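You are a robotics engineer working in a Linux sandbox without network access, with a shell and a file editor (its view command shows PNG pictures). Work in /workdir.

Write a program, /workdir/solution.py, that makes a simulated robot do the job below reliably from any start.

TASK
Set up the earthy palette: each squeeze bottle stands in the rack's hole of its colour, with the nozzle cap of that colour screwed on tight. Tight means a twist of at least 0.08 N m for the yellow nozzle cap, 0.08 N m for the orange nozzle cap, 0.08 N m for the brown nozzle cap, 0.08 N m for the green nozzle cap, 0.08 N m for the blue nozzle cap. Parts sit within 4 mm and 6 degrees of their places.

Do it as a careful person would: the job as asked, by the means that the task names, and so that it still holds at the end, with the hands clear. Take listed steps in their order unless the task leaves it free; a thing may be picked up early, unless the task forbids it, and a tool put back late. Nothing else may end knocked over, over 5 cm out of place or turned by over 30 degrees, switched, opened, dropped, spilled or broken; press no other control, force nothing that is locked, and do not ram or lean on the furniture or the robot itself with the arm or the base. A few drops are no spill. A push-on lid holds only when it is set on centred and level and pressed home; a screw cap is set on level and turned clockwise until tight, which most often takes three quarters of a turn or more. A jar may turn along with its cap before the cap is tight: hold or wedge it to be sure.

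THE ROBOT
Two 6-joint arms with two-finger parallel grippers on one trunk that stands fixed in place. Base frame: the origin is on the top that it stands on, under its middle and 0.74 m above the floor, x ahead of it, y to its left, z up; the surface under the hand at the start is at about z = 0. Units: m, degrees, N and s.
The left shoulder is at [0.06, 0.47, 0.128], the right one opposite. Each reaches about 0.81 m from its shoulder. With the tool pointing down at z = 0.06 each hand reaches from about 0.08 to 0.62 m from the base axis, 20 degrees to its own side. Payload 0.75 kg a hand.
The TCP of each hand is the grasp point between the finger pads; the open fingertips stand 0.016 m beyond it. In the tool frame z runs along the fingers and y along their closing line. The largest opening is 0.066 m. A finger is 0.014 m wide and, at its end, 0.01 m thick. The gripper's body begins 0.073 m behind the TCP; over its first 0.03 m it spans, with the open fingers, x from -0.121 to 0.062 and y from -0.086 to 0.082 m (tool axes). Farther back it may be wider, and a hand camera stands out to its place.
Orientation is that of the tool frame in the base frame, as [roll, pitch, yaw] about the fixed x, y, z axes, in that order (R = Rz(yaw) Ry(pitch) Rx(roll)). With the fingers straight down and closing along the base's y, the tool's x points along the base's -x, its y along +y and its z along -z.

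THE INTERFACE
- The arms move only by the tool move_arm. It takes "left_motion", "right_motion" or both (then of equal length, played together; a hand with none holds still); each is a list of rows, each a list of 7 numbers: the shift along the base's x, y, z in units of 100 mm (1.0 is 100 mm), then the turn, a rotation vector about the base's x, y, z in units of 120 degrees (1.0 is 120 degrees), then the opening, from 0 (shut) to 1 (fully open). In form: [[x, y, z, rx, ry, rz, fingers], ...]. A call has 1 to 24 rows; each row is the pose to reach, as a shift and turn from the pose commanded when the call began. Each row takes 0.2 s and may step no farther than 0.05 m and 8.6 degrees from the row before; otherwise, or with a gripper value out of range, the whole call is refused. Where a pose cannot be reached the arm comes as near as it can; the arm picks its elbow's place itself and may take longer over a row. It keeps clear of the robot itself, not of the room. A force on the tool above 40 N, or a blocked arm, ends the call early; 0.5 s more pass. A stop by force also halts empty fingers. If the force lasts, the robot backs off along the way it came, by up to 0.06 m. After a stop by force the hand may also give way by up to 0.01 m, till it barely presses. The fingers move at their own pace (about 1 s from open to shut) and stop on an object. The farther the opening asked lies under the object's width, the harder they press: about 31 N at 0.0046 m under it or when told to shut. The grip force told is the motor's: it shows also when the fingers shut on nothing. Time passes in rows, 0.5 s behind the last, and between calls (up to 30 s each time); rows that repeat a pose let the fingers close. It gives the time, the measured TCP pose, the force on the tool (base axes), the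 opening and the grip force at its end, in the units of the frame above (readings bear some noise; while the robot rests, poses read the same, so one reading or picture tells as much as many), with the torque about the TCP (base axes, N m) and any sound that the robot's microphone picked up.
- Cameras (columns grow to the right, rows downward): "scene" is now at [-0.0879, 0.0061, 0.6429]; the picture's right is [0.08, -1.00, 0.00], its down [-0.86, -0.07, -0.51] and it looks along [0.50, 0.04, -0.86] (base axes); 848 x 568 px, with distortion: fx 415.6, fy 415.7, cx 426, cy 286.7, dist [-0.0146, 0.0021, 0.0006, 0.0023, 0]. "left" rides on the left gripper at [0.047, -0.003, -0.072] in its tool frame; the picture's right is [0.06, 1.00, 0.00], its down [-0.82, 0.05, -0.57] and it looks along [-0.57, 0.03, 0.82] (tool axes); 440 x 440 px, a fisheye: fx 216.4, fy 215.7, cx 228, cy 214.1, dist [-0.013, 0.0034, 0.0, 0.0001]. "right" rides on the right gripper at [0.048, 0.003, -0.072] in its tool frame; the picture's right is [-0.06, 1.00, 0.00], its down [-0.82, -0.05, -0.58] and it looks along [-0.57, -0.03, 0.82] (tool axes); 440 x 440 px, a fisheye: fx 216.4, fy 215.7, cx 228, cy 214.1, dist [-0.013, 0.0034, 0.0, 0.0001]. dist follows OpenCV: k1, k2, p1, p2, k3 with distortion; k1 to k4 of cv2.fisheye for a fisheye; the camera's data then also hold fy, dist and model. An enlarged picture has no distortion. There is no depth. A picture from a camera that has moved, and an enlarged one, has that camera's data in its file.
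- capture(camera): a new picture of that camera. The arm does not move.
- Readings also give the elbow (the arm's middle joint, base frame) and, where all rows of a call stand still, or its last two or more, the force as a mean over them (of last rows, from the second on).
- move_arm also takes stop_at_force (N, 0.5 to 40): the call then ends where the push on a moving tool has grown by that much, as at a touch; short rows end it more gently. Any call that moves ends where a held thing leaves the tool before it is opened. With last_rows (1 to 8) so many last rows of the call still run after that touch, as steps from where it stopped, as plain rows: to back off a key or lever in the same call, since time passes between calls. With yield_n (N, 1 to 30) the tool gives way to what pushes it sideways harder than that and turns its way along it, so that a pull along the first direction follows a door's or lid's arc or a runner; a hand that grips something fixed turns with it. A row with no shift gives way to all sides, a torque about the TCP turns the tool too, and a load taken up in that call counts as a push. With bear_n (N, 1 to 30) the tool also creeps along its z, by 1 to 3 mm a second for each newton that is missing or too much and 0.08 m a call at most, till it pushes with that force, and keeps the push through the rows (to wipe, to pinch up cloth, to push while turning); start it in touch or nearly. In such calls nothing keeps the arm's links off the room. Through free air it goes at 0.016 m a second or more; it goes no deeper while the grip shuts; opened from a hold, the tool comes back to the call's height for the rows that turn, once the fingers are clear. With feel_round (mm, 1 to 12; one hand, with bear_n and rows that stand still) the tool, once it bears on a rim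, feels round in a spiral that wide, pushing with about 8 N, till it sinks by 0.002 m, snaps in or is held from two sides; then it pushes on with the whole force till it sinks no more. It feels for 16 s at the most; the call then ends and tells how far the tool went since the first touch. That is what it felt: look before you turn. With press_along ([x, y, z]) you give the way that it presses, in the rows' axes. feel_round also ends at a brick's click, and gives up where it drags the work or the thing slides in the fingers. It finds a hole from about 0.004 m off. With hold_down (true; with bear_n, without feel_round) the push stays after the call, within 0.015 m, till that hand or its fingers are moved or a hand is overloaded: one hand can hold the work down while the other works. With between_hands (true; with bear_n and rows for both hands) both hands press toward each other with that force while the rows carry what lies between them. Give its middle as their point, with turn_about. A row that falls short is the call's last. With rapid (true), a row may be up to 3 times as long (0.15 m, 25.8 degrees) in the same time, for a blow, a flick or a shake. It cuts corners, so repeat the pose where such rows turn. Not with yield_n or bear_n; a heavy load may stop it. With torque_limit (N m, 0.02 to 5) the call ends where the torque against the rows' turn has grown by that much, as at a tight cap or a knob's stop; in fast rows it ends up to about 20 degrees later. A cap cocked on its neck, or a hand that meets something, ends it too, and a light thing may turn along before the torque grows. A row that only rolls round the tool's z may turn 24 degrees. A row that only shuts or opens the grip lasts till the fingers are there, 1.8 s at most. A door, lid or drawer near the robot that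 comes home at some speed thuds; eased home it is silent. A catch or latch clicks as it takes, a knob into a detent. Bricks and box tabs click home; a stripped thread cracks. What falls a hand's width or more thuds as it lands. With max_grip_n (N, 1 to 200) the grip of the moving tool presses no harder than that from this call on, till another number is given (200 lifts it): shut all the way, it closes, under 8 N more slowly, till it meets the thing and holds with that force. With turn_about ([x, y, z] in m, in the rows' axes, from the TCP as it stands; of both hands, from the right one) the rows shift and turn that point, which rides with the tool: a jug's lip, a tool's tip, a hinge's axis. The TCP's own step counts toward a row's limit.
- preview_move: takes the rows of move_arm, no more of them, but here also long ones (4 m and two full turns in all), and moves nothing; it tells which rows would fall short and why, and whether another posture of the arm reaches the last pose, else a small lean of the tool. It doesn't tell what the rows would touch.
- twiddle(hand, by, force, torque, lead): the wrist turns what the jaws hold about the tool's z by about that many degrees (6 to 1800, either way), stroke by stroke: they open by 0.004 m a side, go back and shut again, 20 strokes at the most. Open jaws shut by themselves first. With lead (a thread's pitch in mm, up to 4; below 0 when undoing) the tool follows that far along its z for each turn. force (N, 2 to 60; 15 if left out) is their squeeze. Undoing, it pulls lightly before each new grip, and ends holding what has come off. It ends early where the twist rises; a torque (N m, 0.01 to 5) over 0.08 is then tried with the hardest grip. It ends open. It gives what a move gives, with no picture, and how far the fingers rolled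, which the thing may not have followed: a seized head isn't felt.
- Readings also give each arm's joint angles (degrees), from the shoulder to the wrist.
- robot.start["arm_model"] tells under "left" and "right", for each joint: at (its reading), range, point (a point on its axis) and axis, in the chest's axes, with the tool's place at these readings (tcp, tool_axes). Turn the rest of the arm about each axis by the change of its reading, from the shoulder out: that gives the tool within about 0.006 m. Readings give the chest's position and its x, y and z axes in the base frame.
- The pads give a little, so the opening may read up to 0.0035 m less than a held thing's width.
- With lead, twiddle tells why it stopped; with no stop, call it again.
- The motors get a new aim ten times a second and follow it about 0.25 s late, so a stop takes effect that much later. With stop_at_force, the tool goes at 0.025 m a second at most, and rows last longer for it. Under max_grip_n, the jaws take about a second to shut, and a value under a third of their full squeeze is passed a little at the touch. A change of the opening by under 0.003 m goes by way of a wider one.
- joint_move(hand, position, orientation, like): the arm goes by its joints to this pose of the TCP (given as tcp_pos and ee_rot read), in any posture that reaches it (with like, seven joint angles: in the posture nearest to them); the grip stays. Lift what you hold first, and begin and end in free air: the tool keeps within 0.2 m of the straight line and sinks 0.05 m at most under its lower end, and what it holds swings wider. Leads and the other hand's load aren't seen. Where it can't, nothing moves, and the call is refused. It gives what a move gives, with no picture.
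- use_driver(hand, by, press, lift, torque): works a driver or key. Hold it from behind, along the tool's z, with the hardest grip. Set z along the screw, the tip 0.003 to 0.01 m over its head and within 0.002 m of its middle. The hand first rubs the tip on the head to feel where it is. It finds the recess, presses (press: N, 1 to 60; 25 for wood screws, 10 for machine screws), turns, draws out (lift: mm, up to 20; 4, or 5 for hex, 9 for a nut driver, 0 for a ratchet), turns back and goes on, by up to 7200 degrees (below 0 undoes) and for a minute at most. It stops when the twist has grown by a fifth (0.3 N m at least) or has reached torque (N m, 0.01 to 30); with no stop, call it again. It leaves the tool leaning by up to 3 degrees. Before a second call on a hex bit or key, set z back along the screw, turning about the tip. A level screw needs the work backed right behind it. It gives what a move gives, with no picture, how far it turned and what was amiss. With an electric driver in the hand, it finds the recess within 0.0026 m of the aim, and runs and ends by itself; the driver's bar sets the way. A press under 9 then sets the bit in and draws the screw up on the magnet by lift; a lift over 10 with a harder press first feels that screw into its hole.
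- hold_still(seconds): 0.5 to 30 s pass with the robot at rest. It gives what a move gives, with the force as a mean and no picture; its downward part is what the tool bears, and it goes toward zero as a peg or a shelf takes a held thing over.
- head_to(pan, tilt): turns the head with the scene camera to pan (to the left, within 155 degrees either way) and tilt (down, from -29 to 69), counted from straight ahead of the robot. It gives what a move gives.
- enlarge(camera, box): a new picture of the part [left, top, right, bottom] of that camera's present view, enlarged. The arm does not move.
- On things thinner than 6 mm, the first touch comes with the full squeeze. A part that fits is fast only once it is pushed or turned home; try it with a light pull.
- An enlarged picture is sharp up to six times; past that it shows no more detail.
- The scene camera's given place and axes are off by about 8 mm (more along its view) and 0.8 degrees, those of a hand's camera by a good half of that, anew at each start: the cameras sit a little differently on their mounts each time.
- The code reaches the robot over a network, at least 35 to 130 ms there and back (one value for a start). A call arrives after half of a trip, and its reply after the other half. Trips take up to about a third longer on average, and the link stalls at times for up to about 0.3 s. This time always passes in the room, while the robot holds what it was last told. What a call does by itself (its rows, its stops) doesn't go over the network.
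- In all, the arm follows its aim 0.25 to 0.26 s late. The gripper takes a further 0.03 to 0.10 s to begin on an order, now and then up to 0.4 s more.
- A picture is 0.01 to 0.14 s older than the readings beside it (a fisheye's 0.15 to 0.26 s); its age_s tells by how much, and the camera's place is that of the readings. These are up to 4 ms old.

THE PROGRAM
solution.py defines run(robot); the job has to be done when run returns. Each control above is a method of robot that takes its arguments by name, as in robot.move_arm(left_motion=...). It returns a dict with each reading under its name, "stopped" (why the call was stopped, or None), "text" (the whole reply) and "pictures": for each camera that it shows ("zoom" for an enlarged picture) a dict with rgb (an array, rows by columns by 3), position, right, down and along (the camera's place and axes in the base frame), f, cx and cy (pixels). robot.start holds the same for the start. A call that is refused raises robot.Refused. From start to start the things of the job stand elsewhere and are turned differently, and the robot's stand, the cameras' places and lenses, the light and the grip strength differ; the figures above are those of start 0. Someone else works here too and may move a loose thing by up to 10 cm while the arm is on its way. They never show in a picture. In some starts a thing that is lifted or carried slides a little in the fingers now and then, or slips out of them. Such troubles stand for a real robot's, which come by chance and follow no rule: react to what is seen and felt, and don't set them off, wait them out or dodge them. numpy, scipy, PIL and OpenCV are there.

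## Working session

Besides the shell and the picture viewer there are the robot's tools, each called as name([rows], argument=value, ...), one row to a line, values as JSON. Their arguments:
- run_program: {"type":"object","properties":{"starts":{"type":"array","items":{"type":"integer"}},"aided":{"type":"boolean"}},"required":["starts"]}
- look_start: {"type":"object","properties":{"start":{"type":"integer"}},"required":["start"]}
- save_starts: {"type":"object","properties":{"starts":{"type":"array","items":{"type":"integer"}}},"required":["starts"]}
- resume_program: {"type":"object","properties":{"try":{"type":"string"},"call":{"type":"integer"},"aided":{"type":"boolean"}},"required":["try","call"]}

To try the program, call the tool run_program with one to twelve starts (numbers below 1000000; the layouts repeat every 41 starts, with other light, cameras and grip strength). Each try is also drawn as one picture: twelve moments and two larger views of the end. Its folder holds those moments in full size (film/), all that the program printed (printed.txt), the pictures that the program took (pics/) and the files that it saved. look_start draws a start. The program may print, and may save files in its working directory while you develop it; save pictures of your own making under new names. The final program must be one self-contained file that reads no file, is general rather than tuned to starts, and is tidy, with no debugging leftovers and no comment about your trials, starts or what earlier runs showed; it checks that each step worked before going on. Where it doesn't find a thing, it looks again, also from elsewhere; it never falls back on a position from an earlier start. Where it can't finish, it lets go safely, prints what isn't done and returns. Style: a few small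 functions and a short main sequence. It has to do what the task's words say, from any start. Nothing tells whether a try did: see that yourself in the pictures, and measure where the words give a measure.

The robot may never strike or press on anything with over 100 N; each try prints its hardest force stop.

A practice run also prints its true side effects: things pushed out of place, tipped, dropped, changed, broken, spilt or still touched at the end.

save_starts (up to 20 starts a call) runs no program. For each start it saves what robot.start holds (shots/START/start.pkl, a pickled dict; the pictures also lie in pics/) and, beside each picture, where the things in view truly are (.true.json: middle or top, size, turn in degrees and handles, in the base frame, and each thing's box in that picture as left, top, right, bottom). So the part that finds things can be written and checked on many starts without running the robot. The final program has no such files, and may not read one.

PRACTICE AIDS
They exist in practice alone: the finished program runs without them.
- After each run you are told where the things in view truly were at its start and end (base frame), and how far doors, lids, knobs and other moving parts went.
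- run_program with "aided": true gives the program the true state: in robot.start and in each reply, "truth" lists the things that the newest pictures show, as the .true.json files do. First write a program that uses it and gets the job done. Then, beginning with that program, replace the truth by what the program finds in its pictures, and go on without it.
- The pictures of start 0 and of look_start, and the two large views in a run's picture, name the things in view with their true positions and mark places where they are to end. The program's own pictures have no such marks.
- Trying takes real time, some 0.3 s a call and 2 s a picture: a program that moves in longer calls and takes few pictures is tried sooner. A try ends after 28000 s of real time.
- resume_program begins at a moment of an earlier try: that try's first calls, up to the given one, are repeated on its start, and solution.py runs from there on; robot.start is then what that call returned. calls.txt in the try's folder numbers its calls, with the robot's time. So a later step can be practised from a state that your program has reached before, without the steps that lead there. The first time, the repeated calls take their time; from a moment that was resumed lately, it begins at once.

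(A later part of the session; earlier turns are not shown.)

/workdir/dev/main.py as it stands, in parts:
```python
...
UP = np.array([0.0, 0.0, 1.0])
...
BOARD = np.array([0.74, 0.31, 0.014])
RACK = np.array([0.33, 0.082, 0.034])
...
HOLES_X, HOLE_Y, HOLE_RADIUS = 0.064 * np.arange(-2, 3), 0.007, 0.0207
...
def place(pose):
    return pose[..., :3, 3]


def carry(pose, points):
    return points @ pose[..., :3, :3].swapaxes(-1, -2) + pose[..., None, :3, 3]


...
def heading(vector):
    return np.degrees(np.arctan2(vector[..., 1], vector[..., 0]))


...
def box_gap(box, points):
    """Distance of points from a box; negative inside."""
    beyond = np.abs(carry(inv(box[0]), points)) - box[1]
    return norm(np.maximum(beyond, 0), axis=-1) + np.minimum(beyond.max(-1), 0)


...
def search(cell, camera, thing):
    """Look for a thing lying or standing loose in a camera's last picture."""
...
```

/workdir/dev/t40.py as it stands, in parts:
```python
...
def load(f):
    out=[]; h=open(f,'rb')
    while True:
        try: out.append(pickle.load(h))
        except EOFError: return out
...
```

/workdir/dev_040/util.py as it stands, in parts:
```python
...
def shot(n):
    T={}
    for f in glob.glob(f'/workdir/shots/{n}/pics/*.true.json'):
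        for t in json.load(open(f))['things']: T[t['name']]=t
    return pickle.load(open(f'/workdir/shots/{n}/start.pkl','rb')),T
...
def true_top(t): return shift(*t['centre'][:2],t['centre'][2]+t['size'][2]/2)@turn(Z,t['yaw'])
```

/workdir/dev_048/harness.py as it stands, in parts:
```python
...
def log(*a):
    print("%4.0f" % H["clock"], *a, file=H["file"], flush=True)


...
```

```bash
cd /workdir/dev; cat harness.py build.py ed.py fake.py util.py; cat t6.py; ls /workdir/runs | tail -30
```

```text
# ================================================================ HARNESS (development only)
import traceback, pickle, sys
np.set_printoptions(precision=1, suppress=True, linewidth=200)
H = {"truth": {}, "clock": 0, "file": None, "cell": None}


def log(*a):
    print("%4.0f" % H["clock"], *a, file=H["file"], flush=True)


def tname(t):
    return f"{t.colour} {'squeeze bottle' if t.shape is BOTTLE else 'nozzle cap'}"


def short(t):
    return t.colour[:2] + t.shape.name[0].upper()


def terr(t, pose):
    tr = H["truth"].get(tname(t))
    if tr is None or pose is None:
        return "-"
    return f"{(carry(H.get('frame', np.eye(4)), middle_of(t.shape, pose)[None])[0] - tr['centre']) * 1000} tilt {tilt_of(pose):.0f}/{tr['tilt']}"


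def rack_err(pose):
    t = H["truth"].get("paint bottle rack")
    return "-" if t is None else step_between(shift(*t["centre"][:2], 0.048) @ turn(Z, t["yaw"]), pose) * [1e3, 1e3, 1e3, 1, 1, 1]


class Spy:
    def __init__(self, robot):
        self.robot, self.start, self.Refused = robot, robot.start, robot.Refused
        self.take(robot.start)

    def take(self, reply):
        H["clock"], H["reply"] = reply.get("clock", H["clock"]), reply
        H["fresh"] = {t["name"] for t in reply.get("truth") or []}
        for t in reply.get("truth") or []:
            H["truth"][t["name"]] = t
        if "sound" in reply["text"].lower() or "heard" in reply["text"].lower():
            log("SOUND", [l for l in reply["text"].split("\n") if "sound" in l.lower() or "heard" in l.lower()])
        if "out of reach" in reply["text"].lower():
            log("SHORT", [l[:200] for l in reply["text"].split("\n") if "short" in l.lower()])
        return reply

    def __getattr__(self, name):
        H["calls"] = H.get("calls", 0) + 1

        def call(**kw):
            reply = self.take(getattr(self.robot, name)(**kw))
            for side in SIDES:
                if side + "_motion" in kw and name == "move_arm":
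                    print(H["calls"], "%.1f" % H["clock"], side[0], len(kw[side + "_motion"]), np.array(reply[side + "_tcp_pos"]) * 1000, "q", np.delete(reply[side + "_joint angles"], 2),
                          "F", reply[side + "_contact_force"], "T", reply[side + "_ft_torque"], "w %.1f" % (1000 * reply[side + "_grip_width"]), (reply["stopped"] or "")[:90], file=H["trace"], flush=True)
            return reply
        return call


def wrap(name, after=None, before=None, owner=None):
    space = globals()
    inner = getattr(owner, name) if owner else space[name]

    def outer(*a, **k):
        if before:
            before(*a, **k)
        r = inner(*a, **k)
        if after:
            after(r, *a, **k)
        return r
    setattr(owner, name, outer) if owner else space.__setitem__(name, outer)


def keep(view, **more):
    H["kept"] = H.get("kept", 0) + 1
    data = dict(view.__dict__, **more)
    data["rgb"] = data["rgb"].astype(np.uint8)
    for k in ("tones", "paints", "light"):
        data.pop(k, None)
    data["truth"] = dict(H["truth"])
    pickle.dump(data, open("v%03d.pkl" % H["kept"], "wb"))
    return "v%03d" % H["kept"]


def cell_state(cell):
    return dict(rack=cell.rack, board=cell.board, leaflet=cell.leaflet, table=cell.table, loose={short(t): p for t, p in cell.loose.items()},
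                placed=[short(t) for t in cell.placed], tight=[short(t) for t in cell.tight])


def after_cal(r, cell):
    log("  sightings", H["cal"], "holes ok", np.allclose(list(cell.holes.values()), HOLES_X))
    for c in [cell.head, *cell.arms]:
        log("  cal", c.name, c.errors * np.where(c.DOUBT < 0.1, 1000, 1), c.grey)
    t = H["truth"].get("paint bottle rack")
    if t:
        H["frame"] = shift(*(np.array([*t["centre"][:2], 0.048]) - place(cell.rack)))
    lf, bd = H["truth"].get("palette leaflet"), H["truth"].get("bottle work board")
    log("  rack", rack_err(cell.rack), "board", bd and (place(cell.board) - bd["centre"]) * 1000, "leaflet", lf and (place(cell.leaflet) - lf["centre"]) * 1000, "table", cell.table.ravel() * 1000)


def on_sink(r, arm, tool, target):
    t = arm.held
    tr, tb = H["truth"].get(tname(t)), H["truth"].get(tname(Thing(t.colour, BOTTLE)))
    rel = "" if tr is None or t.shape is BOTTLE else f"true rel {(np.array(tr['centre']) - tb['centre']) * 1000} tilts {tr['tilt']} {tb['tilt']}"
    log("   sink", r, (place(arm.tool) - place(tool)) * 1000, rel)


def on_glide(r, arm, commands, speed):
    import sys
    up = sys._getframe(2).f_locals
    if "route" in up:
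        pickle.dump(dict(side=arm.side, t=H["clock"], route=up["route"], lag=up["lag"], learning=up["learning"], sag=arm.sag.copy(), command=arm.command, reading=arm.reading, held=arm.held and short(arm.held)), H["moves"])
        H["moves"].flush()


wrap("glide", on_glide, owner=Arm)
wrap("calibrate", after_cal)
wrap("find_rack", lambda r, view, *a: log("  find_rack %.2f" % r.share, rack_err(r.pose)))
wrap("adjust", lambda r, cell, s: (H.update(cal=H.get("cal", "") + " %.2f:%.1f" % (s[-1][2].share, r.max())), keep(s[-1][1])))
wrap("locate", lambda r, cell, view, thing, point, reach: log("  locate", short(thing), terr(thing, r) if r is not None else "NONE", keep(view, what=short(thing), point=point, reach=reach, cell=cell_state(cell))))
wrap("next_move", lambda m, cell, things: m and log("MOVE", short(m.thing), m.arm.side, "cost %.1f" % m.cost, "home" if m.final else place(m.target) * 1000, "lean %.0f" % tilt_of(m.target), "tilts", np.array([-1 if cell.held() else 180 - tilt_of(m.grasp.tool), 180 - tilt_of(m.release.tool)]), "real %.0f" % (time.time() - H["t0"])))
wrap("check_hold", lambda r, arm, view: log("   hold", terr(arm.held, arm.tool @ arm.hold), "pinch", place(arm.hold @ shift(z=arm.held.shape.pinch)) * 1000, arm.hold[:3, 2] * 57.3, r, keep(view, what=short(arm.held), tool=arm.tool, hold=arm.hold, prior=H["prior"], in_front=H["front"], cell=cell_state(H["cell"]))), before=lambda arm, view: H.update(prior=arm.hold, front=view.in_front))
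wrap("neck_of", lambda r, cell, view, t: log("   neck", terr(Thing(t.colour, BOTTLE), r @ shift(z=CAP.overlap - BOTTLE.length)), "off hole", (place(r) - place(cell.goal(t))) * 1000, "rack", rack_err(cell.rack)))
wrap("sink", on_sink)
wrap("fit_in_place", lambda r, cell, view, t: (r.share or sys._getframe(2).f_code.co_name != "locate") and log("   in place", short(t), "%.2f" % r.share, keep(view, what=short(t), cell=cell_state(cell))))
wrap("spin", lambda r, arm, angle: angle > 0 and log("    spin %.0f tz %.2f" % (angle, arm.twist), H["reply"][arm.side + "_contact_force"], H["truth"].get(tname(H["cap"]), {}).get("centre"), rel_yaw(H["cap"])), owner=Arm)
def rel_yaw(cap):
    a, b = (H["truth"].get(tname(t), {}).get("yaw") for t in (cap, Thing(cap.colour, BOTTLE)))
    return None if a is None or b is None else (b - a) % 360
wrap("tighten", lambda r, cell, cap: log("TIGHT", short(cap), "rel", rel_yaw(cap)), before=lambda cell, cap: (H.update(cap=cap), log("TIGHTEN", short(cap), "rel", rel_yaw(cap))))
wrap("admitted", lambda r, cell, arm, t, tool: (abs(r - tool).max() > 1e-6 or arm.opening < 2 * t.shape.radius + 0.007) and log("   admitted", step_between(tool, r) * [1e3, 1e3, 1e3, 1, 1, 1], arm.opening))
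def on_setback(self, text):
    log("SETBACK", text[:250])
    H["setbacks"] = H.get("setbacks", 0) + 1
    if H["setbacks"] > MAX_SETBACKS:
        raise KeyboardInterrupt("too many setbacks")


MAX_SETBACKS = 10
wrap("__init__", before=on_setback, owner=Setback)
wrap("still_there", lambda r, view, t, pose: r or log("  doubted", short(t), "placed" * (t in H["cell"].placed), terr(t, pose)))
def audit(r, cell):
    new = cell.placed - H.setdefault("audited", set())
    H["audited"] |= new
    for t in new:
        fit_in_place(cell, cell.head.close_up(place(cell.goal(t))), t)
wrap("recover", before=lambda cell: log("RECOVER"))
wrap("sweep", before=lambda cell: log("SWEEP", [short(t) for t in cell.missing()]))
wrap("__init__", lambda r, cell, robot: H.update(cell=cell), owner=Cell)
job = run


def run(robot):
    H["file"], H["trace"], H["t0"] = open("log.txt", "w"), open("trace.txt", "w"), time.time()
    H["moves"] = open("moves.bin", "wb")
    try:
        job(Spy(robot))
    except BaseException:
        log(traceback.format_exc())
        print("CRASH", traceback.format_exc().strip().split("\n")[-1][:100])
    log("END real %.0f cpu %.0f calls %d" % (time.time() - H["t0"], time.process_time(), H["calls"]))
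import glob,sys
s=''.join(open(f).read() for f in sorted(glob.glob('/workdir/dev/p[0-9].py'))).rstrip()+'\n'
open('/workdir/dev/main.py','w').write(s)
if len(sys.argv)>1: open('/workdir/solution.py','w').write(s+(open('/workdir/dev/harness.py').read() if sys.argv[1]=='dev' else ''))
def sub(f,a,b,n=1):
    f='/workdir/dev/'+f; s=open(f).read(); assert s.count(a)>=1,(f,a); assert n==0 or s.count(a)==1,('many',f,a); open(f,'w').write(s.replace(a,b))
def swap(f,a,b,new):
    f='/workdir/dev/'+f; s=open(f).read(); i=s.index(a); j=s.index(b,i+1) if b else len(s); open(f,'w').write(s[:i]+new+s[j:])
from util import *
import main
class FakeArm:
    def __init__(s,side): s.side=side; s.joints=parked(side); s.width=s.opening=WIDEST; s.held=None; s.hold=None
def thing_of(k): return Thing(k.split()[0],BOTTLE if 'squeeze' in k else CAP)
def fake_cell(n):
    st,T=shot(n); c=Cell.__new__(Cell); c.arms=[FakeArm(s) for s in SIDES]
    c.rack=true_top(T['paint bottle rack']); c.mishaps=np.zeros((0,6)); c.stops={t:[] for t in THINGS}; c.holes=dict(zip(COLOURS,HOLES_X)); c.loose={}; c.placed=set(); c.tight=set()
    lf=T['palette leaflet']['centre'] if 'palette leaflet' in T else [.57,0,0]
    c.board=true_top(T['bottle work board']) if 'bottle work board' in T else shift(.306,-.03,.014)@turn(Z,-90)
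    c.leaflet=shift(lf[0]-.0965,lf[1],0)@turn(Z,-90)@turn(X,62)
    b=place(c.board); c.table=np.array([[-.05,b[1]-.62],[b[0]+.365,b[1]+.62]])
    F=pickle.load(open('/workdir/dev/furn.pkl','rb'))[n]; c.board=F['board']; c.table=F['table'].copy(); c.table[0,1]=max(c.table[0,1],c.table[1,1]-1.26)
    if n!=18: c.leaflet=F['leaflet']
    return c,T,st
def loadview(f):
    d=pickle.load(open(f,'rb')); v=View.__new__(View); v.__dict__.update(d); v.rgb=v.rgb.astype(np.float32); v.tones=np.log(v.rgb+10); v.light=(v.rgb/255)**2.2; v.in_front=d.get('in_front',v.blockers[:28 if v.size[0]==440 else 0]); return v
def unshort(k): return Thing([c for c in COLOURS if c[:2]==k[:2]][0],BOTTLE if k[2]=='B' else CAP)
def cell_from(st):
    c=Cell.__new__(Cell); c.arms=[FakeArm(s) for s in SIDES]; c.__dict__.update(st); c.stops={t:[] for t in THINGS}; c.mishaps=np.zeros((0,6)); c.holes=dict(zip(COLOURS,HOLES_X))
    c.loose={unshort(k):p for k,p in st['loose'].items()}; c.placed=set(map(unshort,st['placed'])); c.tight=set(map(unshort,st['tight'])); return c
import json,glob,pickle,time,cv2,numpy as np
from main import *
from mont import mont
np.set_printoptions(precision=2,suppress=True,linewidth=200)
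def shot(n):
    T={}
    for f in glob.glob(f'/workdir/shots/{n}/pics/*.true.json'):
        for t in json.load(open(f))['things']: T[t['name']]=t
    return pickle.load(open(f'/workdir/shots/{n}/start.pkl','rb')),T
def loadpic(f):
    p=json.load(open(f+'.json')); p['rgb']=cv2.imread(f+'.png')[...,::-1].copy(); return p
def draw(v,*pts,z=1,gamma=1):
    im=cv2.resize((255*(v.rgb[...,::-1]/255)**gamma).astype(np.uint8),None,fx=z,fy=z,interpolation=cv2.INTER_CUBIC)
    for P,c in zip(pts,[(255,255,0),(255,0,255),(0,255,0),(0,0,255)]*9):
        for q in (v.project(P[:,:3]) if P.shape[1]>2 else P):
            if np.isfinite(q).all() and abs(q).max()<5000: cv2.circle(im,(int(round((q[0]+.5)*z-.5)),int(round((q[1]+.5)*z-.5))),1,c,-1)
    return im
def true_top(t): return shift(*t['centre'][:2],t['centre'][2]+t['size'][2]/2)@turn(Z,t['yaw'])
from fake import *
import sys
YAWS=pickle.load(open('/workdir/dev/yaws.pkl','rb'))
for n in map(int,sys.argv[1:]):
    c,T,st=fake_cell(n); t0=time.time()
    for k,t in T.items():
        if 'squeeze' in k or 'nozzle' in k:
            th=thing_of(k); yaw=0
            if t['tilt']: yaw=YAWS[n,k]
            c.loose[th]=shift(*t['centre'])@turn(Z,yaw)@turn(Y,t['tilt'])@shift(z=-th.shape.length/2)
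    out=[]; far=max(min(norm((place(c.goal(t))-shoulder_of(s))[:2]) for s in SIDES) for t in THINGS)
    for it in range(30):
        m=choose_move(c)
        if not m: break
        a=m.arm; hv=lambda t: joints_for(a.side,within_reach(a.side,above(t,HOVER))); flag=''
        if find_route(c,a,a.joints,hv(m.grasp.tool),hand_balls(m.grasp.opening)) is None: flag+='!1'
        a.held=m.thing; a.hold=inv(m.grasp.tool)@c.loose[m.thing]; a.width=a.opening=2*m.thing.shape.radius; l0=tilt_of(c.loose[m.thing]); c.forget(m.thing)
        if find_route(c,a,hv(m.grasp.tool),hv(m.release.tool),hand_and_load(a)) is None: flag+='!2'
        a.held=None; home=m.final
        if home: c.placed.add(m.thing)
        else: c.loose[m.thing]=m.target; c.stops[m.thing].append(m.target)
        if find_route(c,a,hv(m.release.tool),a.joints,hand_balls(m.release.opening)) is None: flag+='!3'
        if home and m.thing.shape is CAP:
            try: flag+='s%d'%plan_strokes(c,m.thing)[2] if plan_strokes(c,m.thing)[2]<320 else ''
            except Setback: flag+='!4'
            c.tight.add(m.thing)
        flag+='r'*int(abs(m.grasp.tool[2,1])/.2+.1)+'R'*int(abs(m.release.tool[2,1])/.2+.1)
        if not home or m.cost>8 or flag: out.append('%s%s%s%s:%.0f%s'%(m.thing.colour[:2],m.thing.shape.name[0].upper(),'_' if l0>5 else '','' if home else '>L' if tilt_of(m.target)>5 else '>',m.cost,flag))
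    print(n,'%.0fs far %.3f'%(time.time()-t0,far),it,' '.join(out),'LEFT' if c.loose else '',[(t.colour,t.shape.name,place(p)[:2],heading(p[:3,2]).round()) for t,p in c.loose.items()] or '',flush=True)
046_start462
046_start464
046_start465
046_start468
046_start471
046_start473
046_start477
047_start494
047_start496
047_start498
047_start500
047_start501
047_start502
047_start504
047_start507
047_start508
047_start510
048_start30
048_start31
048_start32
048_start33
048_start34
048_start35
048_start36
048_start37
048_start38
048_start39
048_start40
050_start38
050_start39
```

```bash
cd /workdir; ls shots/38 shots/38/pics; cat shots/38/pics/*scene*.true.json | head -c 5000; ls runs/048_start38 runs/048_start38/film 2>/dev/null | head -60
```

```text
shots/38:
pics
start.pkl

shots/38/pics:
000_left.json
000_left.png
000_left.true.json
000_right.json
000_right.png
000_right.true.json
000_scene.json
000_scene.png
000_scene.true.json
{"time_s": 0.0, "things": [{"name": "paint bottle rack", "centre": [0.106, 0.151, 0.031], "size": [0.33, 0.082, 0.034], "yaw": -8.0, "tilt": 0, "foot_top_z": [0.014, 0.048], "box": [285, 235, 360, 424]}, {"name": "yellow squeeze bottle", "centre": [0.34, 0.011, 0.065], "size": [0.04, 0.04, 0.102], "yaw": 131.0, "tilt": 0, "foot_top_z": [0.014, 0.116], "box": [382, 171, 405, 216]}, {"name": "orange squeeze bottle", "centre": [0.033, 0.298, 0.02], "size": [0.04, 0.04, 0.102], "yaw": -92.0, "tilt": 90, "foot_top_z": [-0.002, 0.043], "box": [228, 343, 258, 407]}, {"name": "brown squeeze bottle", "centre": [0.217, 0.313, 0.065], "size": [0.04, 0.04, 0.102], "yaw": 88.0, "tilt": 0, "foot_top_z": [0.014, 0.116], "box": [208, 248, 253, 288]}, {"name": "green squeeze bottle", "centre": [0.462, 0.396, 0.02], "size": [0.04, 0.04, 0.102], "yaw": -31.0, "tilt":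 90, "foot_top_z": [-0.004, 0.043], "box": [190, 166, 238, 196]}, {"name": "blue squeeze bottle", "centre": [0.363, 0.261, 0.065], "size": [0.04, 0.04, 0.102], "yaw": -158.0, "tilt": 0, "foot_top_z": [0.014, 0.116], "box": [247, 174, 284, 219]}, {"name": "yellow nozzle cap", "centre": [0.175, -0.213, 0.037], "size": [0.028, 0.028, 0.046], "yaw": 127.0, "tilt": 0, "foot_top_z": [0.014, 0.06], "box": [513, 257, 530, 275]}, {"name": "orange nozzle cap", "centre": [0.385, -0.254, 0.037], "size": [0.028, 0.028, 0.046], "yaw": -150.0, "tilt": 0, "foot_top_z": [0.014, 0.06], "box": [511, 162, 526, 184]}, {"name": "brown nozzle cap", "centre": [0.376, -0.159, 0.037], "size": [0.028, 0.028, 0.046], "yaw": -24.0, "tilt": 0, "foot_top_z": [0.014, 0.06], "box": [468, 171, 482, 191]}, {"name": "green nozzle cap", "centre": [0.197, -0.472, 0.011], "size": [0.028, 0.028, 0.046], "yaw": -42.0, "tilt": 113, "foot_top_z": [-0.017, 0.038], "box": [632, 235, 655, 251]}, {"name": "blue nozzle cap", "centre": [0.273, -0.312, 0.037], "size": [0.028, 0.028, 0.046], "yaw": -26.0, "tilt": 0, "foot_top_z": [0.014, 0.06], "box": [551, 206, 567, 226]}, {"name": "bottle work board", "centre": [0.259, -0.052, 0.007], "size": [0.74, 0.31, 0.014], "yaw": -90.0, "tilt": 0, "foot_top_z": [0.0, 0.014], "box": [236, 161, 638, 339]}, {"name": "palette leaflet", "centre": [0.532, -0.052, 0.133], "size": [0.42, 0.193, 0.265], "yaw": -90.0, "tilt": 0, "foot_top_z": [0.0, 0.265], "box": [283, -5, 526, 183]}]}runs/048_start38:
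calls.txt
film
film.png
pics
printed.txt
solution.py

runs/048_start38/film:
00_0s.png
01_111s.png
02_281s.png
03_537s.png
04_761s.png
05_993s.png
06_1209s.png
07_1287s.png
08_1375s.png
09_1455s.png
10_1564s.png
11_1636s.png
```

View /workdir/runs/048_start38/film.png

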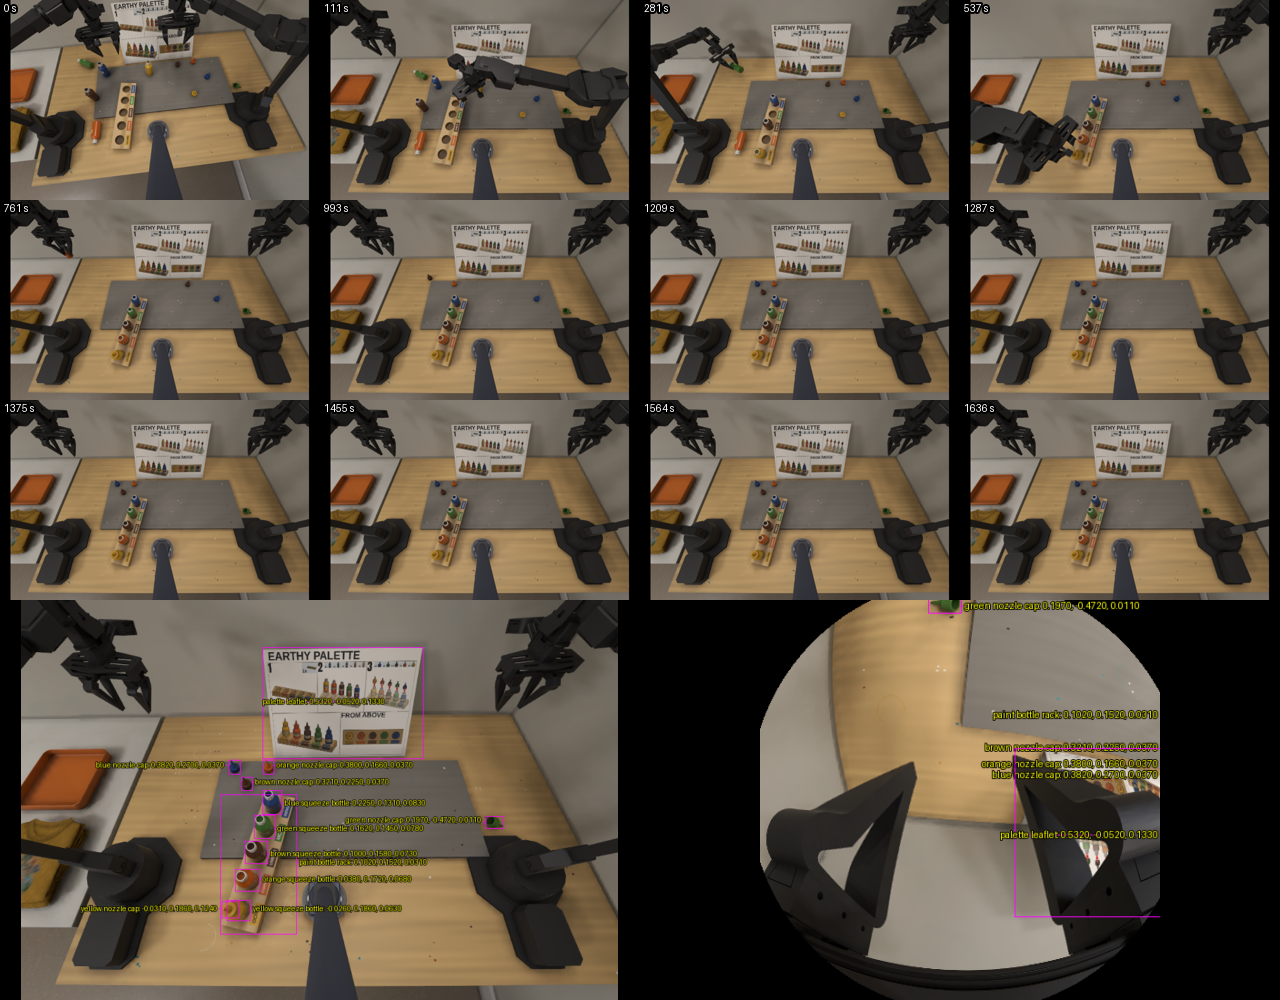

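```bash
cd /workdir; grep -v "locate\|in place" runs/050_start38/log.txt | cut -c1-200 | head -90; cat > dev/t50.py <<'E'
from fake import *
for n in range(41):
    st,T=shot(n)
    if 'paint bottle rack' not in T: print(n,'no rack'); continue
    r=true_top(T['paint bottle rack'])
    F=pickle.load(open('/workdir/dev/furn.pkl','rb'))
    b=true_top(T['bottle work board']) if 'bottle work board' in T else F[n]['board']
    g=box_gap((b,BOARD/2+UP),carry(r,np.array([[x,HOLE_Y,0] for x in HOLES_X]+[[0,0,0]])))*1000
    if g.max()>-15: print(n,place(r)[:2],round(heading(r[:3,0])),g.round())
E
cd dev; python build.py; OMP_NUM_THREADS=1 python t50.py
```

```text
   5   find_rack 0.93 [ 7.5 -6.5 -1.8 -0.6 -0.5  0.4]
  13   find_rack 0.83 [14.6 25.7 -3.7  5.2 -3.3 -1.8]
  27   find_rack 0.87 [  2.7 -13.9   5.3  -0.7  -0.4   0.4]
  32   find_rack 0.80 [ 5.2 -3.4 -0.2  0.7 -0.3  0.2]
  37   find_rack 0.82 [ 3.9 -3.7  1.1  0.6 -0.8  0. ]
  42   find_rack 0.84 [ 5.  -3.2  0.1  0.3 -0.4 -0. ]
  49   find_rack 0.89 [ 5.4 -3.2  0.3  0.4 -0.2  0.2]
  60   find_rack 0.91 [-1.5 -4.7 -5.8 -0.7  0.6  0.7]
  74   find_rack 0.92 [ 6.8 -0.  -0.9 -0.2  0.2 -0.4]
  80   find_rack 0.73 [ 5.   0.9  1.7  0.4 -0.8 -0.5]
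  87   find_rack 0.90 [ 5.5 -3.3 -0.1 -0.6 -0.3 -0.2]
  94   find_rack 0.86 [ 4.2 -1.4  0.2 -0.6 -0.2 -0.3]
 108   find_rack 0.87 [ 5.5 -1.8  0.2 -0.5 -0.1  0.1]
 116   sightings  0.94:0.3 0.82:1.3 0.89:0.8 0.81:0.7 0.84:1.0 0.84:1.1 0.91:1.1 0.91:1.1 0.93:1.1 0.72:1.2 0.91:1.3 0.86:1.9 0.86:2.2 holes ok True
 116   cal scene [ 1.2  1.6  1.9  0.5  0.4 -0.4] [94.7 88.9 81.9]
 116   cal left [ 1.9 -0.5  0.4 -5.6 -1.6  1.9 -5.5 -2.2  3.3  0.6 -0.3  0.1] [130.5 122.5 111.8]
 116   cal right [ 0.2 -0.1  0.  -1.  -0.7  0.5  1.8  3.  -5.8 -0.1  0.1  0. ] [165.5 151.1 135.1]
 116   rack [ 5.5 -1.5 -0.  -0.  -0.  -0. ] board [ 5.1 -1.   7. ] leaflet [ -84.2   -2.2 -133. ] table [ -45. -685.  630.  565.]
 116 MOVE blB left cost 2.1 home lean 0 tilts [0. 0.] real 118
 148    hold [-0.7 -0.5  1.2] tilt 1/0 pinch [0.4 1.8 4.3] [ -0.3  -0.2 -57.3] True v025
 152    hold [ 0.2 -0.2 -0.2] tilt 1/0 pinch [0.1 1.9 5. ] [ -0.3  -0.1 -57.3] True v026
 161    sink True [ 1.  -0.6  0.4] 
 167 MOVE brB left cost 2.3 home lean 0 tilts [0. 0.] real 146
 181    hold [-1.5 -0.4  0.7] tilt 0/1 pinch [-0.1  1.5  7.6] [  0.6   0.1 -57.3] True v028
 185    hold [ 0.4 -0.3 -0. ] tilt 0/1 pinch [0.4 1.  7.3] [  0.8   0.1 -57.3] True v029
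 193    sink True [ 0.1 -0.6  0.4] 
 200 MOVE yeB left cost 2.7 home lean 0 tilts [10. 10.] real 176
 216    hold [ 0.8  0.  -0.4] tilt 0/0 pinch [-1.1  2.   6. ] [-10.2  -0.1 -56.4] True v031
 224    hold [ 0.9 -2.8 -2.6] tilt 1/1 pinch [-0.8  0.9  8.1] [-10.6  -0.2 -56.3] True v032
 234    sink True [-0.1 -0.3  0.3] 
 243 MOVE grB left cost 8.1 home lean 0 tilts [29.6 60. ] real 210
 259    hold [-1.9 -0.1  3.3] tilt 89/90 pinch [0.3 1.  4.8] [-49.3   0.8 -29.2] True v034
 270    hold [ 0.9 -1.  -1.6] tilt 0/1 pinch [ 0.6 -0.1  5.3] [-49.8   0.7 -28.4] True v035
 270   find_rack 0.62 [ 7.5  0.8 -0.  -0.  -0.   0. ]
 281    sink True [ 0.5 -0.3 -1. ] 
 289 MOVE orB left cost 14.7 [280. 240.  14.] lean 0 tilts [27.4 60. ] real 248
 298   doubted orB  [88.1  0.1 -0.7] tilt 87/90
 298 SETBACK the orange bottle is no longer there
 298 RECOVER
 308   doubted orB  [25.1 -1.5 -3.9] tilt 90/90
 308 MOVE orB left cost 9.8 [318.9 203.9  33.9] lean 90 tilts [0.5 0. ] real 274
 338    hold [ 1.1 -1.8 -0.5] tilt 91/90 pinch [0.6 0.3 4.1] [-57.3   0.4   2. ] True v040
 351    hold [-1.7 -0.8  1.9] tilt 91/92 pinch [-0.8  0.5  6. ] [-57.3   0.2   1.4] True v041
 364 MOVE orB left cost 6.7 [385. 195.  14.] lean 0 tilts [40. 50.] real 315
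 383    hold [-1.2 -0.7  2.8] tilt 89/90 pinch [1.9 0.6 4.7] [-42.6  -0.2 -38.4] True v043
 392    hold [-0.2  0.3  0.3] tilt 1/1 pinch [1.6 0.9 4.9] [-43.3  -0.2 -37.5] True v044
 406 MOVE orB left cost 2.3 home lean 0 tilts [0. 0.] real 345
 420    hold [-2.1 -0.1  3.5] tilt 3/0 pinch [0.3 0.9 1.5] [  2.9  -0.3 -57.2] True v046
 426    hold [ 1.3 -1.6 -1.4] tilt 2/1 pinch [-1.6  1.2  5.4] [  1.3   0.7 -57.3] True v047
 435    sink True [ 0.5 -1.1  0. ] 
 442 MOVE yeC right cost 4.9 [175.   0.  14.] lean 0 tilts [0. 0.] real 378
 460    hold [-1.7  0.9  2.2] tilt 1/0 pinch [-0.2  0.4  5.9] [ -0.9   0.2 -57.3] True v049
 463    hold [-0.9  0.8  2.1] tilt 1/1 pinch [-0.4  0.6  5.9] [  0.    0.3 -57.3] True v050
 478 MOVE yeC left cost 2.6 home lean 0 tilts [0. 0.] real 407
 493    hold [ 1.1 -0.4 -0.7] tilt 1/0 pinch [-1.   1.7  6.3] [ -1.   -0.4 -57.3] True v052
 498    hold [-0.1 -2.  -1.3] tilt 1/0 pinch [-1.1  1.2  7. ] [ -1.1  -0.5 -57.3] True v053
 498    neck [ 0.3 -0.2 -0.1] tilt 0/0 off hole [-0.9 -0.3 -0.1] rack [ 6.5 -1.3 -0.  -0.  -0.  -0. ]
 508    sink True [ 0.2  0.1 -1.3] true rel [ 0.  1. 66.] tilts 1 1
 515 TIGHTEN yeC rel 280.0
 530     spin 150 tz 0.02 [-1.8, -0.2, 4.9] [-0.02, 0.183, 0.129] 67.0
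 540     spin 150 tz 0.03 [-3.5, 0.2, 7.9] [-0.021, 0.178, 0.127] 217.0
 547 SETBACK the fingers did not close on the yellow cap
 547 RECOVER
 556 TIGHTEN yeC rel 219.0
 573     spin 320 tz 0.03 [-0.6, 3.9, 0.8] [-0.02, 0.186, 0.126] 172.0
 581 SETBACK the fingers did not close on the yellow cap
 581 RECOVER
 590 TIGHTEN yeC rel 171.0
 602 SETBACK the fingers did not close on the yellow cap
 602 RECOVER
 611 SWEEP ['yeC']
 674 MOVE orC right cost 4.7 [205.   0.  14.] lean 0 tilts [0. 0.] real 567
 691    hold [-1.9  1.9  2.5] tilt 0/0 pinch [-0.1  1.1  5.5] [ -0.4   0.2 -57.3] True v060
 696    hold [-0.5  1.6  1.5] tilt 1/0 pinch [0.4 1.5 6.3] [ -0.6   0.4 -57.3] True v061
 711 SWEEP ['yeC']
 774 MOVE orC left cost 2.5 home lean 0 tilts [0. 0.] real 635
 791    hold [ 0.9 -0.6 -1. ] tilt 1/0 pinch [-0.4  1.5  7.1] [ -1.   -0.2 -57.3] True v064
 794    hold [ 1.  -2.2 -1.5] tilt 1/1 pinch [0.3 1.4 7.8] [ -1.5  -0.1 -57.3] True v065
 794   doubted orB placed [ 4.1 -0.8  5. ] tilt 0/5
 794 SETBACK the orange bottle is not seen in its hole
 794 RECOVER
 803 MOVE orC left cost 3.3 [385. 195.  14.] lean 0 tilts [-1.  0.] real 671
 814    hold [-0.1 -0.2  1.9] tilt 2/2 pinch [-0.8  1.3  8.2] [ -1.2  -0.1 -57.3] True v068
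 826 SWEEP ['orB', 'yeC']
 894 MOVE brC right cost 4.6 [175.   0.  14.] lean 0 tilts [0. 0.] real 742
 911    hold [-1.7  1.7  2.1] tilt 1/0 pinch [-0.6  0.6  6. ] [ -0.7   0.2 -57.3] True v076
 915    hold [-1.2  0.5  0.9] tilt 1/0 pinch [ 0.9 -1.4  6.8] [ -0.    0.3 -57.3] True v077
 930 MOVE brC left cost 2.4 home lean 0 tilts [0. 0.] real 777
 946    hold [ 0.9 -0.  -0.3] tilt 0/0 pinch [0.1 1.6 8. ] [ -1.1  -0.1 -57.3] True v081
 950    hold [ 0.7 -1.3 -0.4] tilt 1/1 pinch [2.  1.  9.1] [ -1.2  -0.1 -57.3] True v082
2 [0.24 0.14] 178 [-124. -122.  -58.    5.   69.  -59.]
8 [0.29 0.02] 46 [   3.  -42.  -86. -130. -135.  -91.]
16 [0.18 0.05] 78 [  6.  -8. -22. -37. -51. -29.]
19 [0.24 0.18] 2 [  44.  -20.  -84. -148.  -98.  -84.]
30 [0.21 0.07] 42 [  67.   21.  -25.  -71. -117.  -30.]
34 [ 0.29 -0.1 ] 143 [-125. -134.  -83.  -32.   19.  -87.]
38 [0.11 0.15] -8 [ 124.   60.   -3.  -66. -130.   -2.]
```

```bash
cd /workdir/dev; cat > t50.py <<'E'
from fake import *
F=pickle.load(open('/workdir/dev/furn.pkl','rb'))
P=[]
for n in range(41):
    st,T=shot(n)
    r=true_top(T['paint bottle rack'])
    b=true_top(T['bottle work board']) if 'bottle work board' in T else F[n]['board']
    print(n,'rack rel board',((place(r)-place(b))[:2]*1000).round(),round(heading(r[:3,0])),'board',(place(b)[:2]*1000).round(), 'tilt',T['paint bottle rack']['tilt'], 'odd',[(k[:2]+k.split()[1][0],t['tilt'],t['centre'][2]) for k,t in T.items() if ('squeeze' in k and (t['tilt'],t['centre'][2]) not in [(0,.065),(90,.02),(0,.051)]) or ('nozzle' in k and (t['tilt'],t['centre'][2]) not in [(0,.037),(113,.011),(0,.023),(90,.014)])])
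    P+=[(k,np.array(t['centre'])-place(b)) for k,t in T.items() if 'squeeze' in k or 'nozzle' in k]
E
OMP_NUM_THREADS=1 python t50.py; grep -n "MOVE\|SETB" /workdir/runs/04[67]_start{494,498,508}/log.txt 2>/dev/null | head -5
```

```text
0 rack rel board [-7.  0.] -89 board [298.  47.] tilt 0 odd []
1 rack rel board [-7.  0.] -90 board [309.  -2.] tilt 0 odd []
2 rack rel board [-98. 105.] 178 board [342.  39.] tilt 0 odd []
3 rack rel board [-34.  42.] 134 board [352. -14.] tilt 0 odd []
4 rack rel board [ -9. -26.] 104 board [287. -14.] tilt 0 odd []
5 rack rel board [-7.  0.] -91 board [251.   6.] tilt 0 odd []
6 rack rel board [ 22. -65.] -102 board [309.  -2.] tilt 0 odd []
7 rack rel board [49. 19.] -112 board [259. -52.] tilt 0 odd []
8 rack rel board [-64. -31.] 46 board [359.  48.] tilt 0 odd []
9 rack rel board [-7.  0.] -89 board [298.  -8.] tilt 0 odd []
10 rack rel board [ 79. -30.] -79 board [259.  -2.] tilt 0 odd []
11 rack rel board [-7.  0.] -90 board [359. -52.] tilt 0 odd []
12 rack rel board [-7. -1.] -89 board [338.  -9.] tilt 0 odd []
13 rack rel board [-7.  0.] -90 board [309.  -2.] tilt 0 odd []
14 rack rel board [-19.  94.] -75 board [359.  48.] tilt 0 odd []
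15 rack rel board [-7.  0.] -91 board [301. -21.] tilt 0 odd []
16 rack rel board [-126.   16.] 78 board [305.  31.] tilt 0 odd []
17 rack rel board [-7.  0.] -90 board [309.  -2.] tilt 0 odd []
18 rack rel board [-32. -45.] -101 board [300. -25.] tilt 0 odd []
19 rack rel board [-71. 128.] 2 board [309.  48.] tilt 0 odd []
20 rack rel board [47. -1.] -102 board [259. -53.] tilt 0 odd []
21 rack rel board [45.  8.] 93 board [309.  -2.] tilt 0 odd []
22 rack rel board [-7.  0.] -90 board [359. -52.] tilt 0 odd []
23 rack rel board [-19. -79.] 97 board [342.  52.] tilt 0 odd []
24 rack rel board [-7.  0.] -90 board [346.   5.] tilt 0 odd []
25 rack rel board [75. 17.] 104 board [259.  48.] tilt 0 odd []
26 rack rel board [23. 15.] 95 board [333.  74.] tilt 0 odd []
27 rack rel board [-7.  0.] -89 board [305. -85.] tilt 0 odd []
28 rack rel board [-30. -25.] 87 board [309.  -2.] tilt 0 odd []
29 rack rel board [-17. -10.] 83 board [352.  20.] tilt 0 odd []
30 rack rel board [-125.   -4.] 42 board [336.  77.] tilt 0 odd []
31 rack rel board [-7.  0.] -89 board [348. -61.] tilt 0 odd []
32 rack rel board [17. 81.] 92 board [ 309. -102.] tilt 0 odd []
33 rack rel board [ 22. -66.] -88 board [359.  48.] tilt 0 odd []
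34 rack rel board [-68. -50.] 143 board [359. -52.] tilt 0 odd []
35 rack rel board [ 13. -24.] -86 board [329.  36.] tilt 0 odd []
36 rack rel board [-7.  0.] -89 board [300. -59.] tilt 0 odd []
37 rack rel board [-7.  0.] -90 board [348.  41.] tilt 0 odd []
38 rack rel board [-153.  203.] -8 board [259. -52.] tilt 0 odd []
39 rack rel board [-7.  0.] -90 board [359.  48.] tilt 0 odd []
40 rack rel board [-12. -84.] 89 board [255.  43.] tilt 0 odd []
/workdir/runs/047_start494/log.txt:29: 145 MOVE orB left cost 2.0 home lean 0 tilts [0. 0.] real 287
/workdir/runs/047_start494/log.txt:34: 197 MOVE grB left cost 2.1 home lean 0 tilts [0. 0.] real 337
/workdir/runs/047_start494/log.txt:39: 235 MOVE brB left cost 2.3 home lean 0 tilts [10. 10.] real 388
/workdir/runs/047_start494/log.txt:44: 269 MOVE yeB left cost 2.8 home lean 0 tilts [20. 20.] real 436
/workdir/runs/047_start494/log.txt:49: 307 MOVE blB left cost 7.2 [288.9 248.9  33.9] lean 90 tilts [ 9.6 10. ] real 515
```

```bash
cd /workdir; for d in runs/*_start*; do n=${d##*start}; l=$((n % 41)); if [ -f $d/log.txt ] && { [ $l = 2 ] || [ $l = 30 ] || [ $l = 19 ] || [ $l = 16 ]; }; then echo $d $l $(grep -c SETBACK $d/log.txt); fi; done; cat > dev/t51.py <<'E'
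from fake import *
for n in range(41):
    st,T=shot(n)
    r=true_top(T['paint bottle rack'])
    g=sorted(round((box_gap((r,RACK/2+UP),np.array([t['centre']]))[0]-t['size'][0]/2)*1000) for k,t in T.items() if 'squeeze' in k or 'nozzle' in k)
    print(n,g[:3],end='; ')
E
cd dev; OMP_NUM_THREADS=1 python t51.py
```

```text
runs/036_start19 19 1
runs/037_start16 16 1
runs/037_start2 2 0
runs/038_start57 16 1
runs/039_start60 19 1
runs/040_start43 2 0
runs/043_start101 19 0
runs/044_start412 2 0
runs/044_start426 16 2
runs/045_start2 2 1
runs/047_start494 2 1
runs/047_start508 16 5
0 [18, 21, 41]; 1 [23, 26, 50]; 2 [47, 47, 92]; 3 [81, 148, 157]; 4 [39, 106, 107]; 5 [33, 55, 56]; 6 [38, 43, 47]; 7 [52, 61, 85]; 8 [50, 90, 148]; 9 [33, 40, 42]; 10 [61, 67, 100]; 11 [32, 34, 78]; 12 [19, 40, 56]; 13 [36, 117, 127]; 14 [36, 45, 73]; 15 [49, 75, 76]; 16 [70, 128, 161]; 17 [18, 51, 61]; 18 [31, 56, 69]; 19 [68, 69, 141]; 20 [78, 81, 102]; 21 [54, 54, 74]; 22 [33, 41, 56]; 23 [27, 59, 63]; 24 [24, 40, 90]; 25 [32, 47, 77]; 26 [60, 67, 69]; 27 [20, 21, 25]; 28 [19, 42, 47]; 29 [46, 57, 62]; 30 [60, 82, 133]; 31 [33, 42, 56]; 32 [38, 47, 56]; 33 [35, 39, 71]; 34 [37, 86, 168]; 35 [55, 66, 73]; 36 [26, 30, 33]; 37 [21, 21, 39]; 38 [74, 88, 108]; 39 [46, 62, 87]; 40 [28, 55, 55]; 
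```

```bash
cd /workdir; for d in 047_start494 044_start412; do echo == $d; grep "MOVE\|SETB" runs/$d/log.txt | cut -c1-110 | head -20; grep -A14 "TIGHTEN blC" runs/$d/log.txt | cut -c1-140; done; grep "SETB" runs/047_start508/log.txt runs/044_start426/log.txt
```

```text
== 047_start494
 145 MOVE orB left cost 2.0 home lean 0 tilts [0. 0.] real 287
 197 MOVE grB left cost 2.1 home lean 0 tilts [0. 0.] real 337
 235 MOVE brB left cost 2.3 home lean 0 tilts [10. 10.] real 388
 269 MOVE yeB left cost 2.8 home lean 0 tilts [20. 20.] real 436
 307 MOVE blB left cost 7.2 [288.9 248.9  33.9] lean 90 tilts [ 9.6 10. ] real 515
 353 MOVE blB left cost 4.9 home lean 0 tilts [40. 50.] real 567
 390 MOVE orC left cost 2.3 home lean 0 tilts [0. 0.] real 606
 403 SETBACK the fingers did not close on the orange cap
 413 MOVE yeC left cost 2.4 home lean 0 tilts [0. 0.] real 630
 498 MOVE orC left cost 3.3 home lean 0 tilts [0. 0.] real 708
 584 MOVE brC right cost 4.5 [235.   0.  14.] lean 0 tilts [0. 0.] real 793
 618 MOVE brC left cost 2.3 home lean 0 tilts [0. 0.] real 832
 705 MOVE grC right cost 4.6 [220.   0.  14.] lean 0 tilts [0. 0.] real 910
 739 MOVE grC left cost 2.3 home lean 0 tilts [0. 0.] real 940
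 817 MOVE blC right cost 4.7 [130.   0.   0.] lean 0 tilts [0. 0.] real 1016
 853 MOVE blC left cost 2.4 home lean 0 tilts [0. 0.] real 1045
 886 TIGHTEN blC rel 111.0
 891    in place blC 0.70 v072
 901     spin 320 tz 0.03 [-1.3, -0.4, 12.1] [0.112, 0.144, 0.133] 69.0
 913     spin 320 tz -0.00 [1.2, -4.6, 15.5] [0.115, 0.143, 0.132] 29.0
 923     spin 60 tz 0.06 [-2.6, -3.2, 17.3] [0.111, 0.142, 0.128] 89.0
 924     spin 20 tz 0.17 [-1.8, -2.2, 16.2] [0.111, 0.142, 0.127] 101.0
 925     spin 20 tz 0.22 [-2.2, -1.7, 16.7] [0.111, 0.142, 0.126] 103.0
 929 TIGHT blC rel 104.0
 932    in place orC 0.81 v073
 932    in place yeC 0.92 v074
 932    in place grC 0.57 v075
 932    in place brC 0.71 v076
 932    in place blC 0.80 v077
 932 END real 1121 cpu 183 calls 523
== 044_start412
 121 MOVE orB left cost 2.0 home lean 0 tilts [0. 0.] real 201
 168 MOVE grB left cost 2.1 home lean 0 tilts [0. 0.] real 253
 202 MOVE brB left cost 2.3 home lean 0 tilts [0. 0.] real 298
 237 MOVE yeB left cost 2.8 home lean 0 tilts [20. 20.] real 343
 280 MOVE blB left cost 7.2 [348.9 248.9  33.9] lean 90 tilts [0.4 0. ] real 447
 327 MOVE blB left cost 4.9 home lean 0 tilts [40. 50.] real 497
 365 MOVE orC left cost 2.3 home lean 0 tilts [0. 0.] real 540
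 460 MOVE yeC left cost 2.4 home lean 0 tilts [0. 0.] real 629
 555 MOVE brC right cost 4.5 [220.   0.  14.] lean 0 tilts [0. 0.] real 728
 591 MOVE brC left cost 2.3 home lean 0 tilts [0. 0.] real 763
 670 MOVE grC right cost 4.6 [220.   0.  14.] lean 0 tilts [0. 0.] real 868
 706 MOVE grC left cost 2.3 home lean 0 tilts [0. 0.] real 903
 789 MOVE blC right cost 4.7 [265.   0.  14.] lean 0 tilts [0. 0.] real 1006
 826 MOVE blC left cost 2.4 home lean 0 tilts [0. 0.] real 1038
 857 TIGHTEN blC rel 191.0
 862    in place blC 0.59 v066
 872     spin 320 tz 0.04 [0.1, -0.7, 13.2] [0.115, 0.143, 0.134] 149.0
 886     spin 320 tz 0.09 [-1.2, -2.6, 14.8] [0.114, 0.143, 0.132] 108.0
 898     spin 60 tz 0.06 [-3.0, -0.7, 15.0] [0.115, 0.144, 0.129] 164.0
 899     spin 20 tz 0.14 [-1.5, -4.5, 13.1] [0.115, 0.144, 0.129] 175.0
 900     spin 20 tz 0.11 [-1.8, -2.2, 13.7] [0.115, 0.144, 0.129] 180.0
 901     spin 20 tz 0.16 [-1.2, -3.9, 12.9] [0.115, 0.144, 0.129] 182.0
 902     spin 20 tz 0.15 [-1.6, -2.9, 12.7] [0.115, 0.144, 0.129] 183.0
 902     spin 20 tz 0.13 [-3.3, 1.9, 10.9] [0.115, 0.144, 0.129] 186.0
 906 TIGHT blC rel 185.0
 910 END real 1128 cpu 169 calls 525
runs/047_start508/log.txt: 208 SETBACK the right arm was stopped: stopped in row 7 (right hand): the held thing left the tool; the commanded pose is now the measured one
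runs/047_start508/log.txt: 396 SETBACK the orange bottle has slipped
runs/047_start508/log.txt: 397 SETBACK the left arm was stopped: stopped in row 1 (left hand): the held thing left the tool; the commanded pose is now the measured one
runs/047_start508/log.txt: 464 SETBACK the orange bottle has slipped
runs/047_start508/log.txt: 465 SETBACK the left arm was stopped: stopped in row 1 (left hand): the held thing left the tool; the commanded pose is now the measured one
runs/044_start426/log.txt: 272 SETBACK the rack has been moved
runs/044_start426/log.txt: 883 SETBACK the blue cap is no longer there
```

```bash
cd /workdir/dev; cat > t51.py <<'E'
from fake import *
F=pickle.load(open('/workdir/dev/furn.pkl','rb'))
R=[]
for n in range(41):
    st,T=shot(n)
    b=true_top(T['bottle work board']) if 'bottle work board' in T else F[n]['board']
    for k,t in T.items():
        if 'squeeze' in k or 'nozzle' in k:
            g=box_gap((b,BOARD/2+UP),np.array([t['centre']]))[0]
            R.append((k.split()[1][0],t['tilt'],round(g*1000),n,t['centre'][2]))
for kind in 'sn':
    for tilt in sorted({r[1] for r in R if r[0]==kind}):
        g=sorted(r[2] for r in R if r[:2]==(kind,tilt)); print(kind,tilt,len(g),g[-45:])
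E
OMP_NUM_THREADS=1 python t51.py
```

```text
s 0 165 [-12, -11, -10, -9, -9, -9, -8, -8, -8, -7, -5, -5, -4, -3, -3, -3, -2, -2, -2, -1, 1, 20, 21, 22, 24, 25, 25, 26, 27, 28, 28, 31, 31, 32, 35, 37, 38, 39, 40, 47, 49, 54, 60, 70, 81]
s 90 40 [52, 54, 65, 66, 66, 66, 67, 67, 67, 69, 70, 70, 71, 73, 75, 75, 77, 78, 78, 81, 82, 83, 83, 85, 85, 85, 86, 86, 87, 88, 89, 89, 90, 91, 92, 92, 92, 93, 94, 94]
n 0 184 [-10, -9, -9, -8, -8, -7, -7, -7, -6, -6, -6, -6, -5, -5, -5, -5, -5, -4, -4, -2, -1, -1, 0, 0, 16, 17, 19, 20, 23, 24, 25, 25, 26, 29, 31, 32, 33, 33, 34, 38, 39, 48, 59, 68, 69]
n 90 5 [46, 49, 51, 52, 62]
n 113 16 [46, 46, 49, 50, 50, 51, 51, 52, 55, 56, 57, 57, 58, 59, 60, 78]
```

```bash
cd /workdir; python - <<'E'
import glob,re,numpy as np
T=[]
for f in glob.glob('runs/0[345]*_start*/log.txt'):
    for l in open(f):
        if 'find_rack' in l:
            m=re.search(r'\[(.*)\]',l)
            if m:
                v=np.array(m.group(1).split(),float); T.append((np.hypot(v[3],v[4]),v[2],f))
            break
T.sort(); print(len(T)); print([(round(t,1),z,f[5:17]) for t,z,f in T[-12:]]); print(np.median([t[0] for t in T]), np.std([t[1] for t in T]))
E
```

```text
128
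[(np.float64(1.0), np.float64(-2.9), '032_start1/l'), (np.float64(1.1), np.float64(13.6), '041_start69/'), (np.float64(1.1), np.float64(-3.0), '047_start501'), (np.float64(1.1), np.float64(0.6), '040_start42/'), (np.float64(1.1), np.float64(-1.5), '041_start82/'), (np.float64(1.2), np.float64(10.3), '038_start29/'), (np.float64(1.3), np.float64(9.5), '040_start45/'), (np.float64(1.3), np.float64(10.4), '030_start0/l'), (np.float64(1.3), np.float64(10.7), '037_start0/l'), (np.float64(1.3), np.float64(19.6), '032_start4/l'), (np.float64(1.8), np.float64(-5.7), '036_start6/l'), (np.float64(3.6), np.float64(-0.6), '031_start20/')]
0.6082762530298219 8.77666580603924
```

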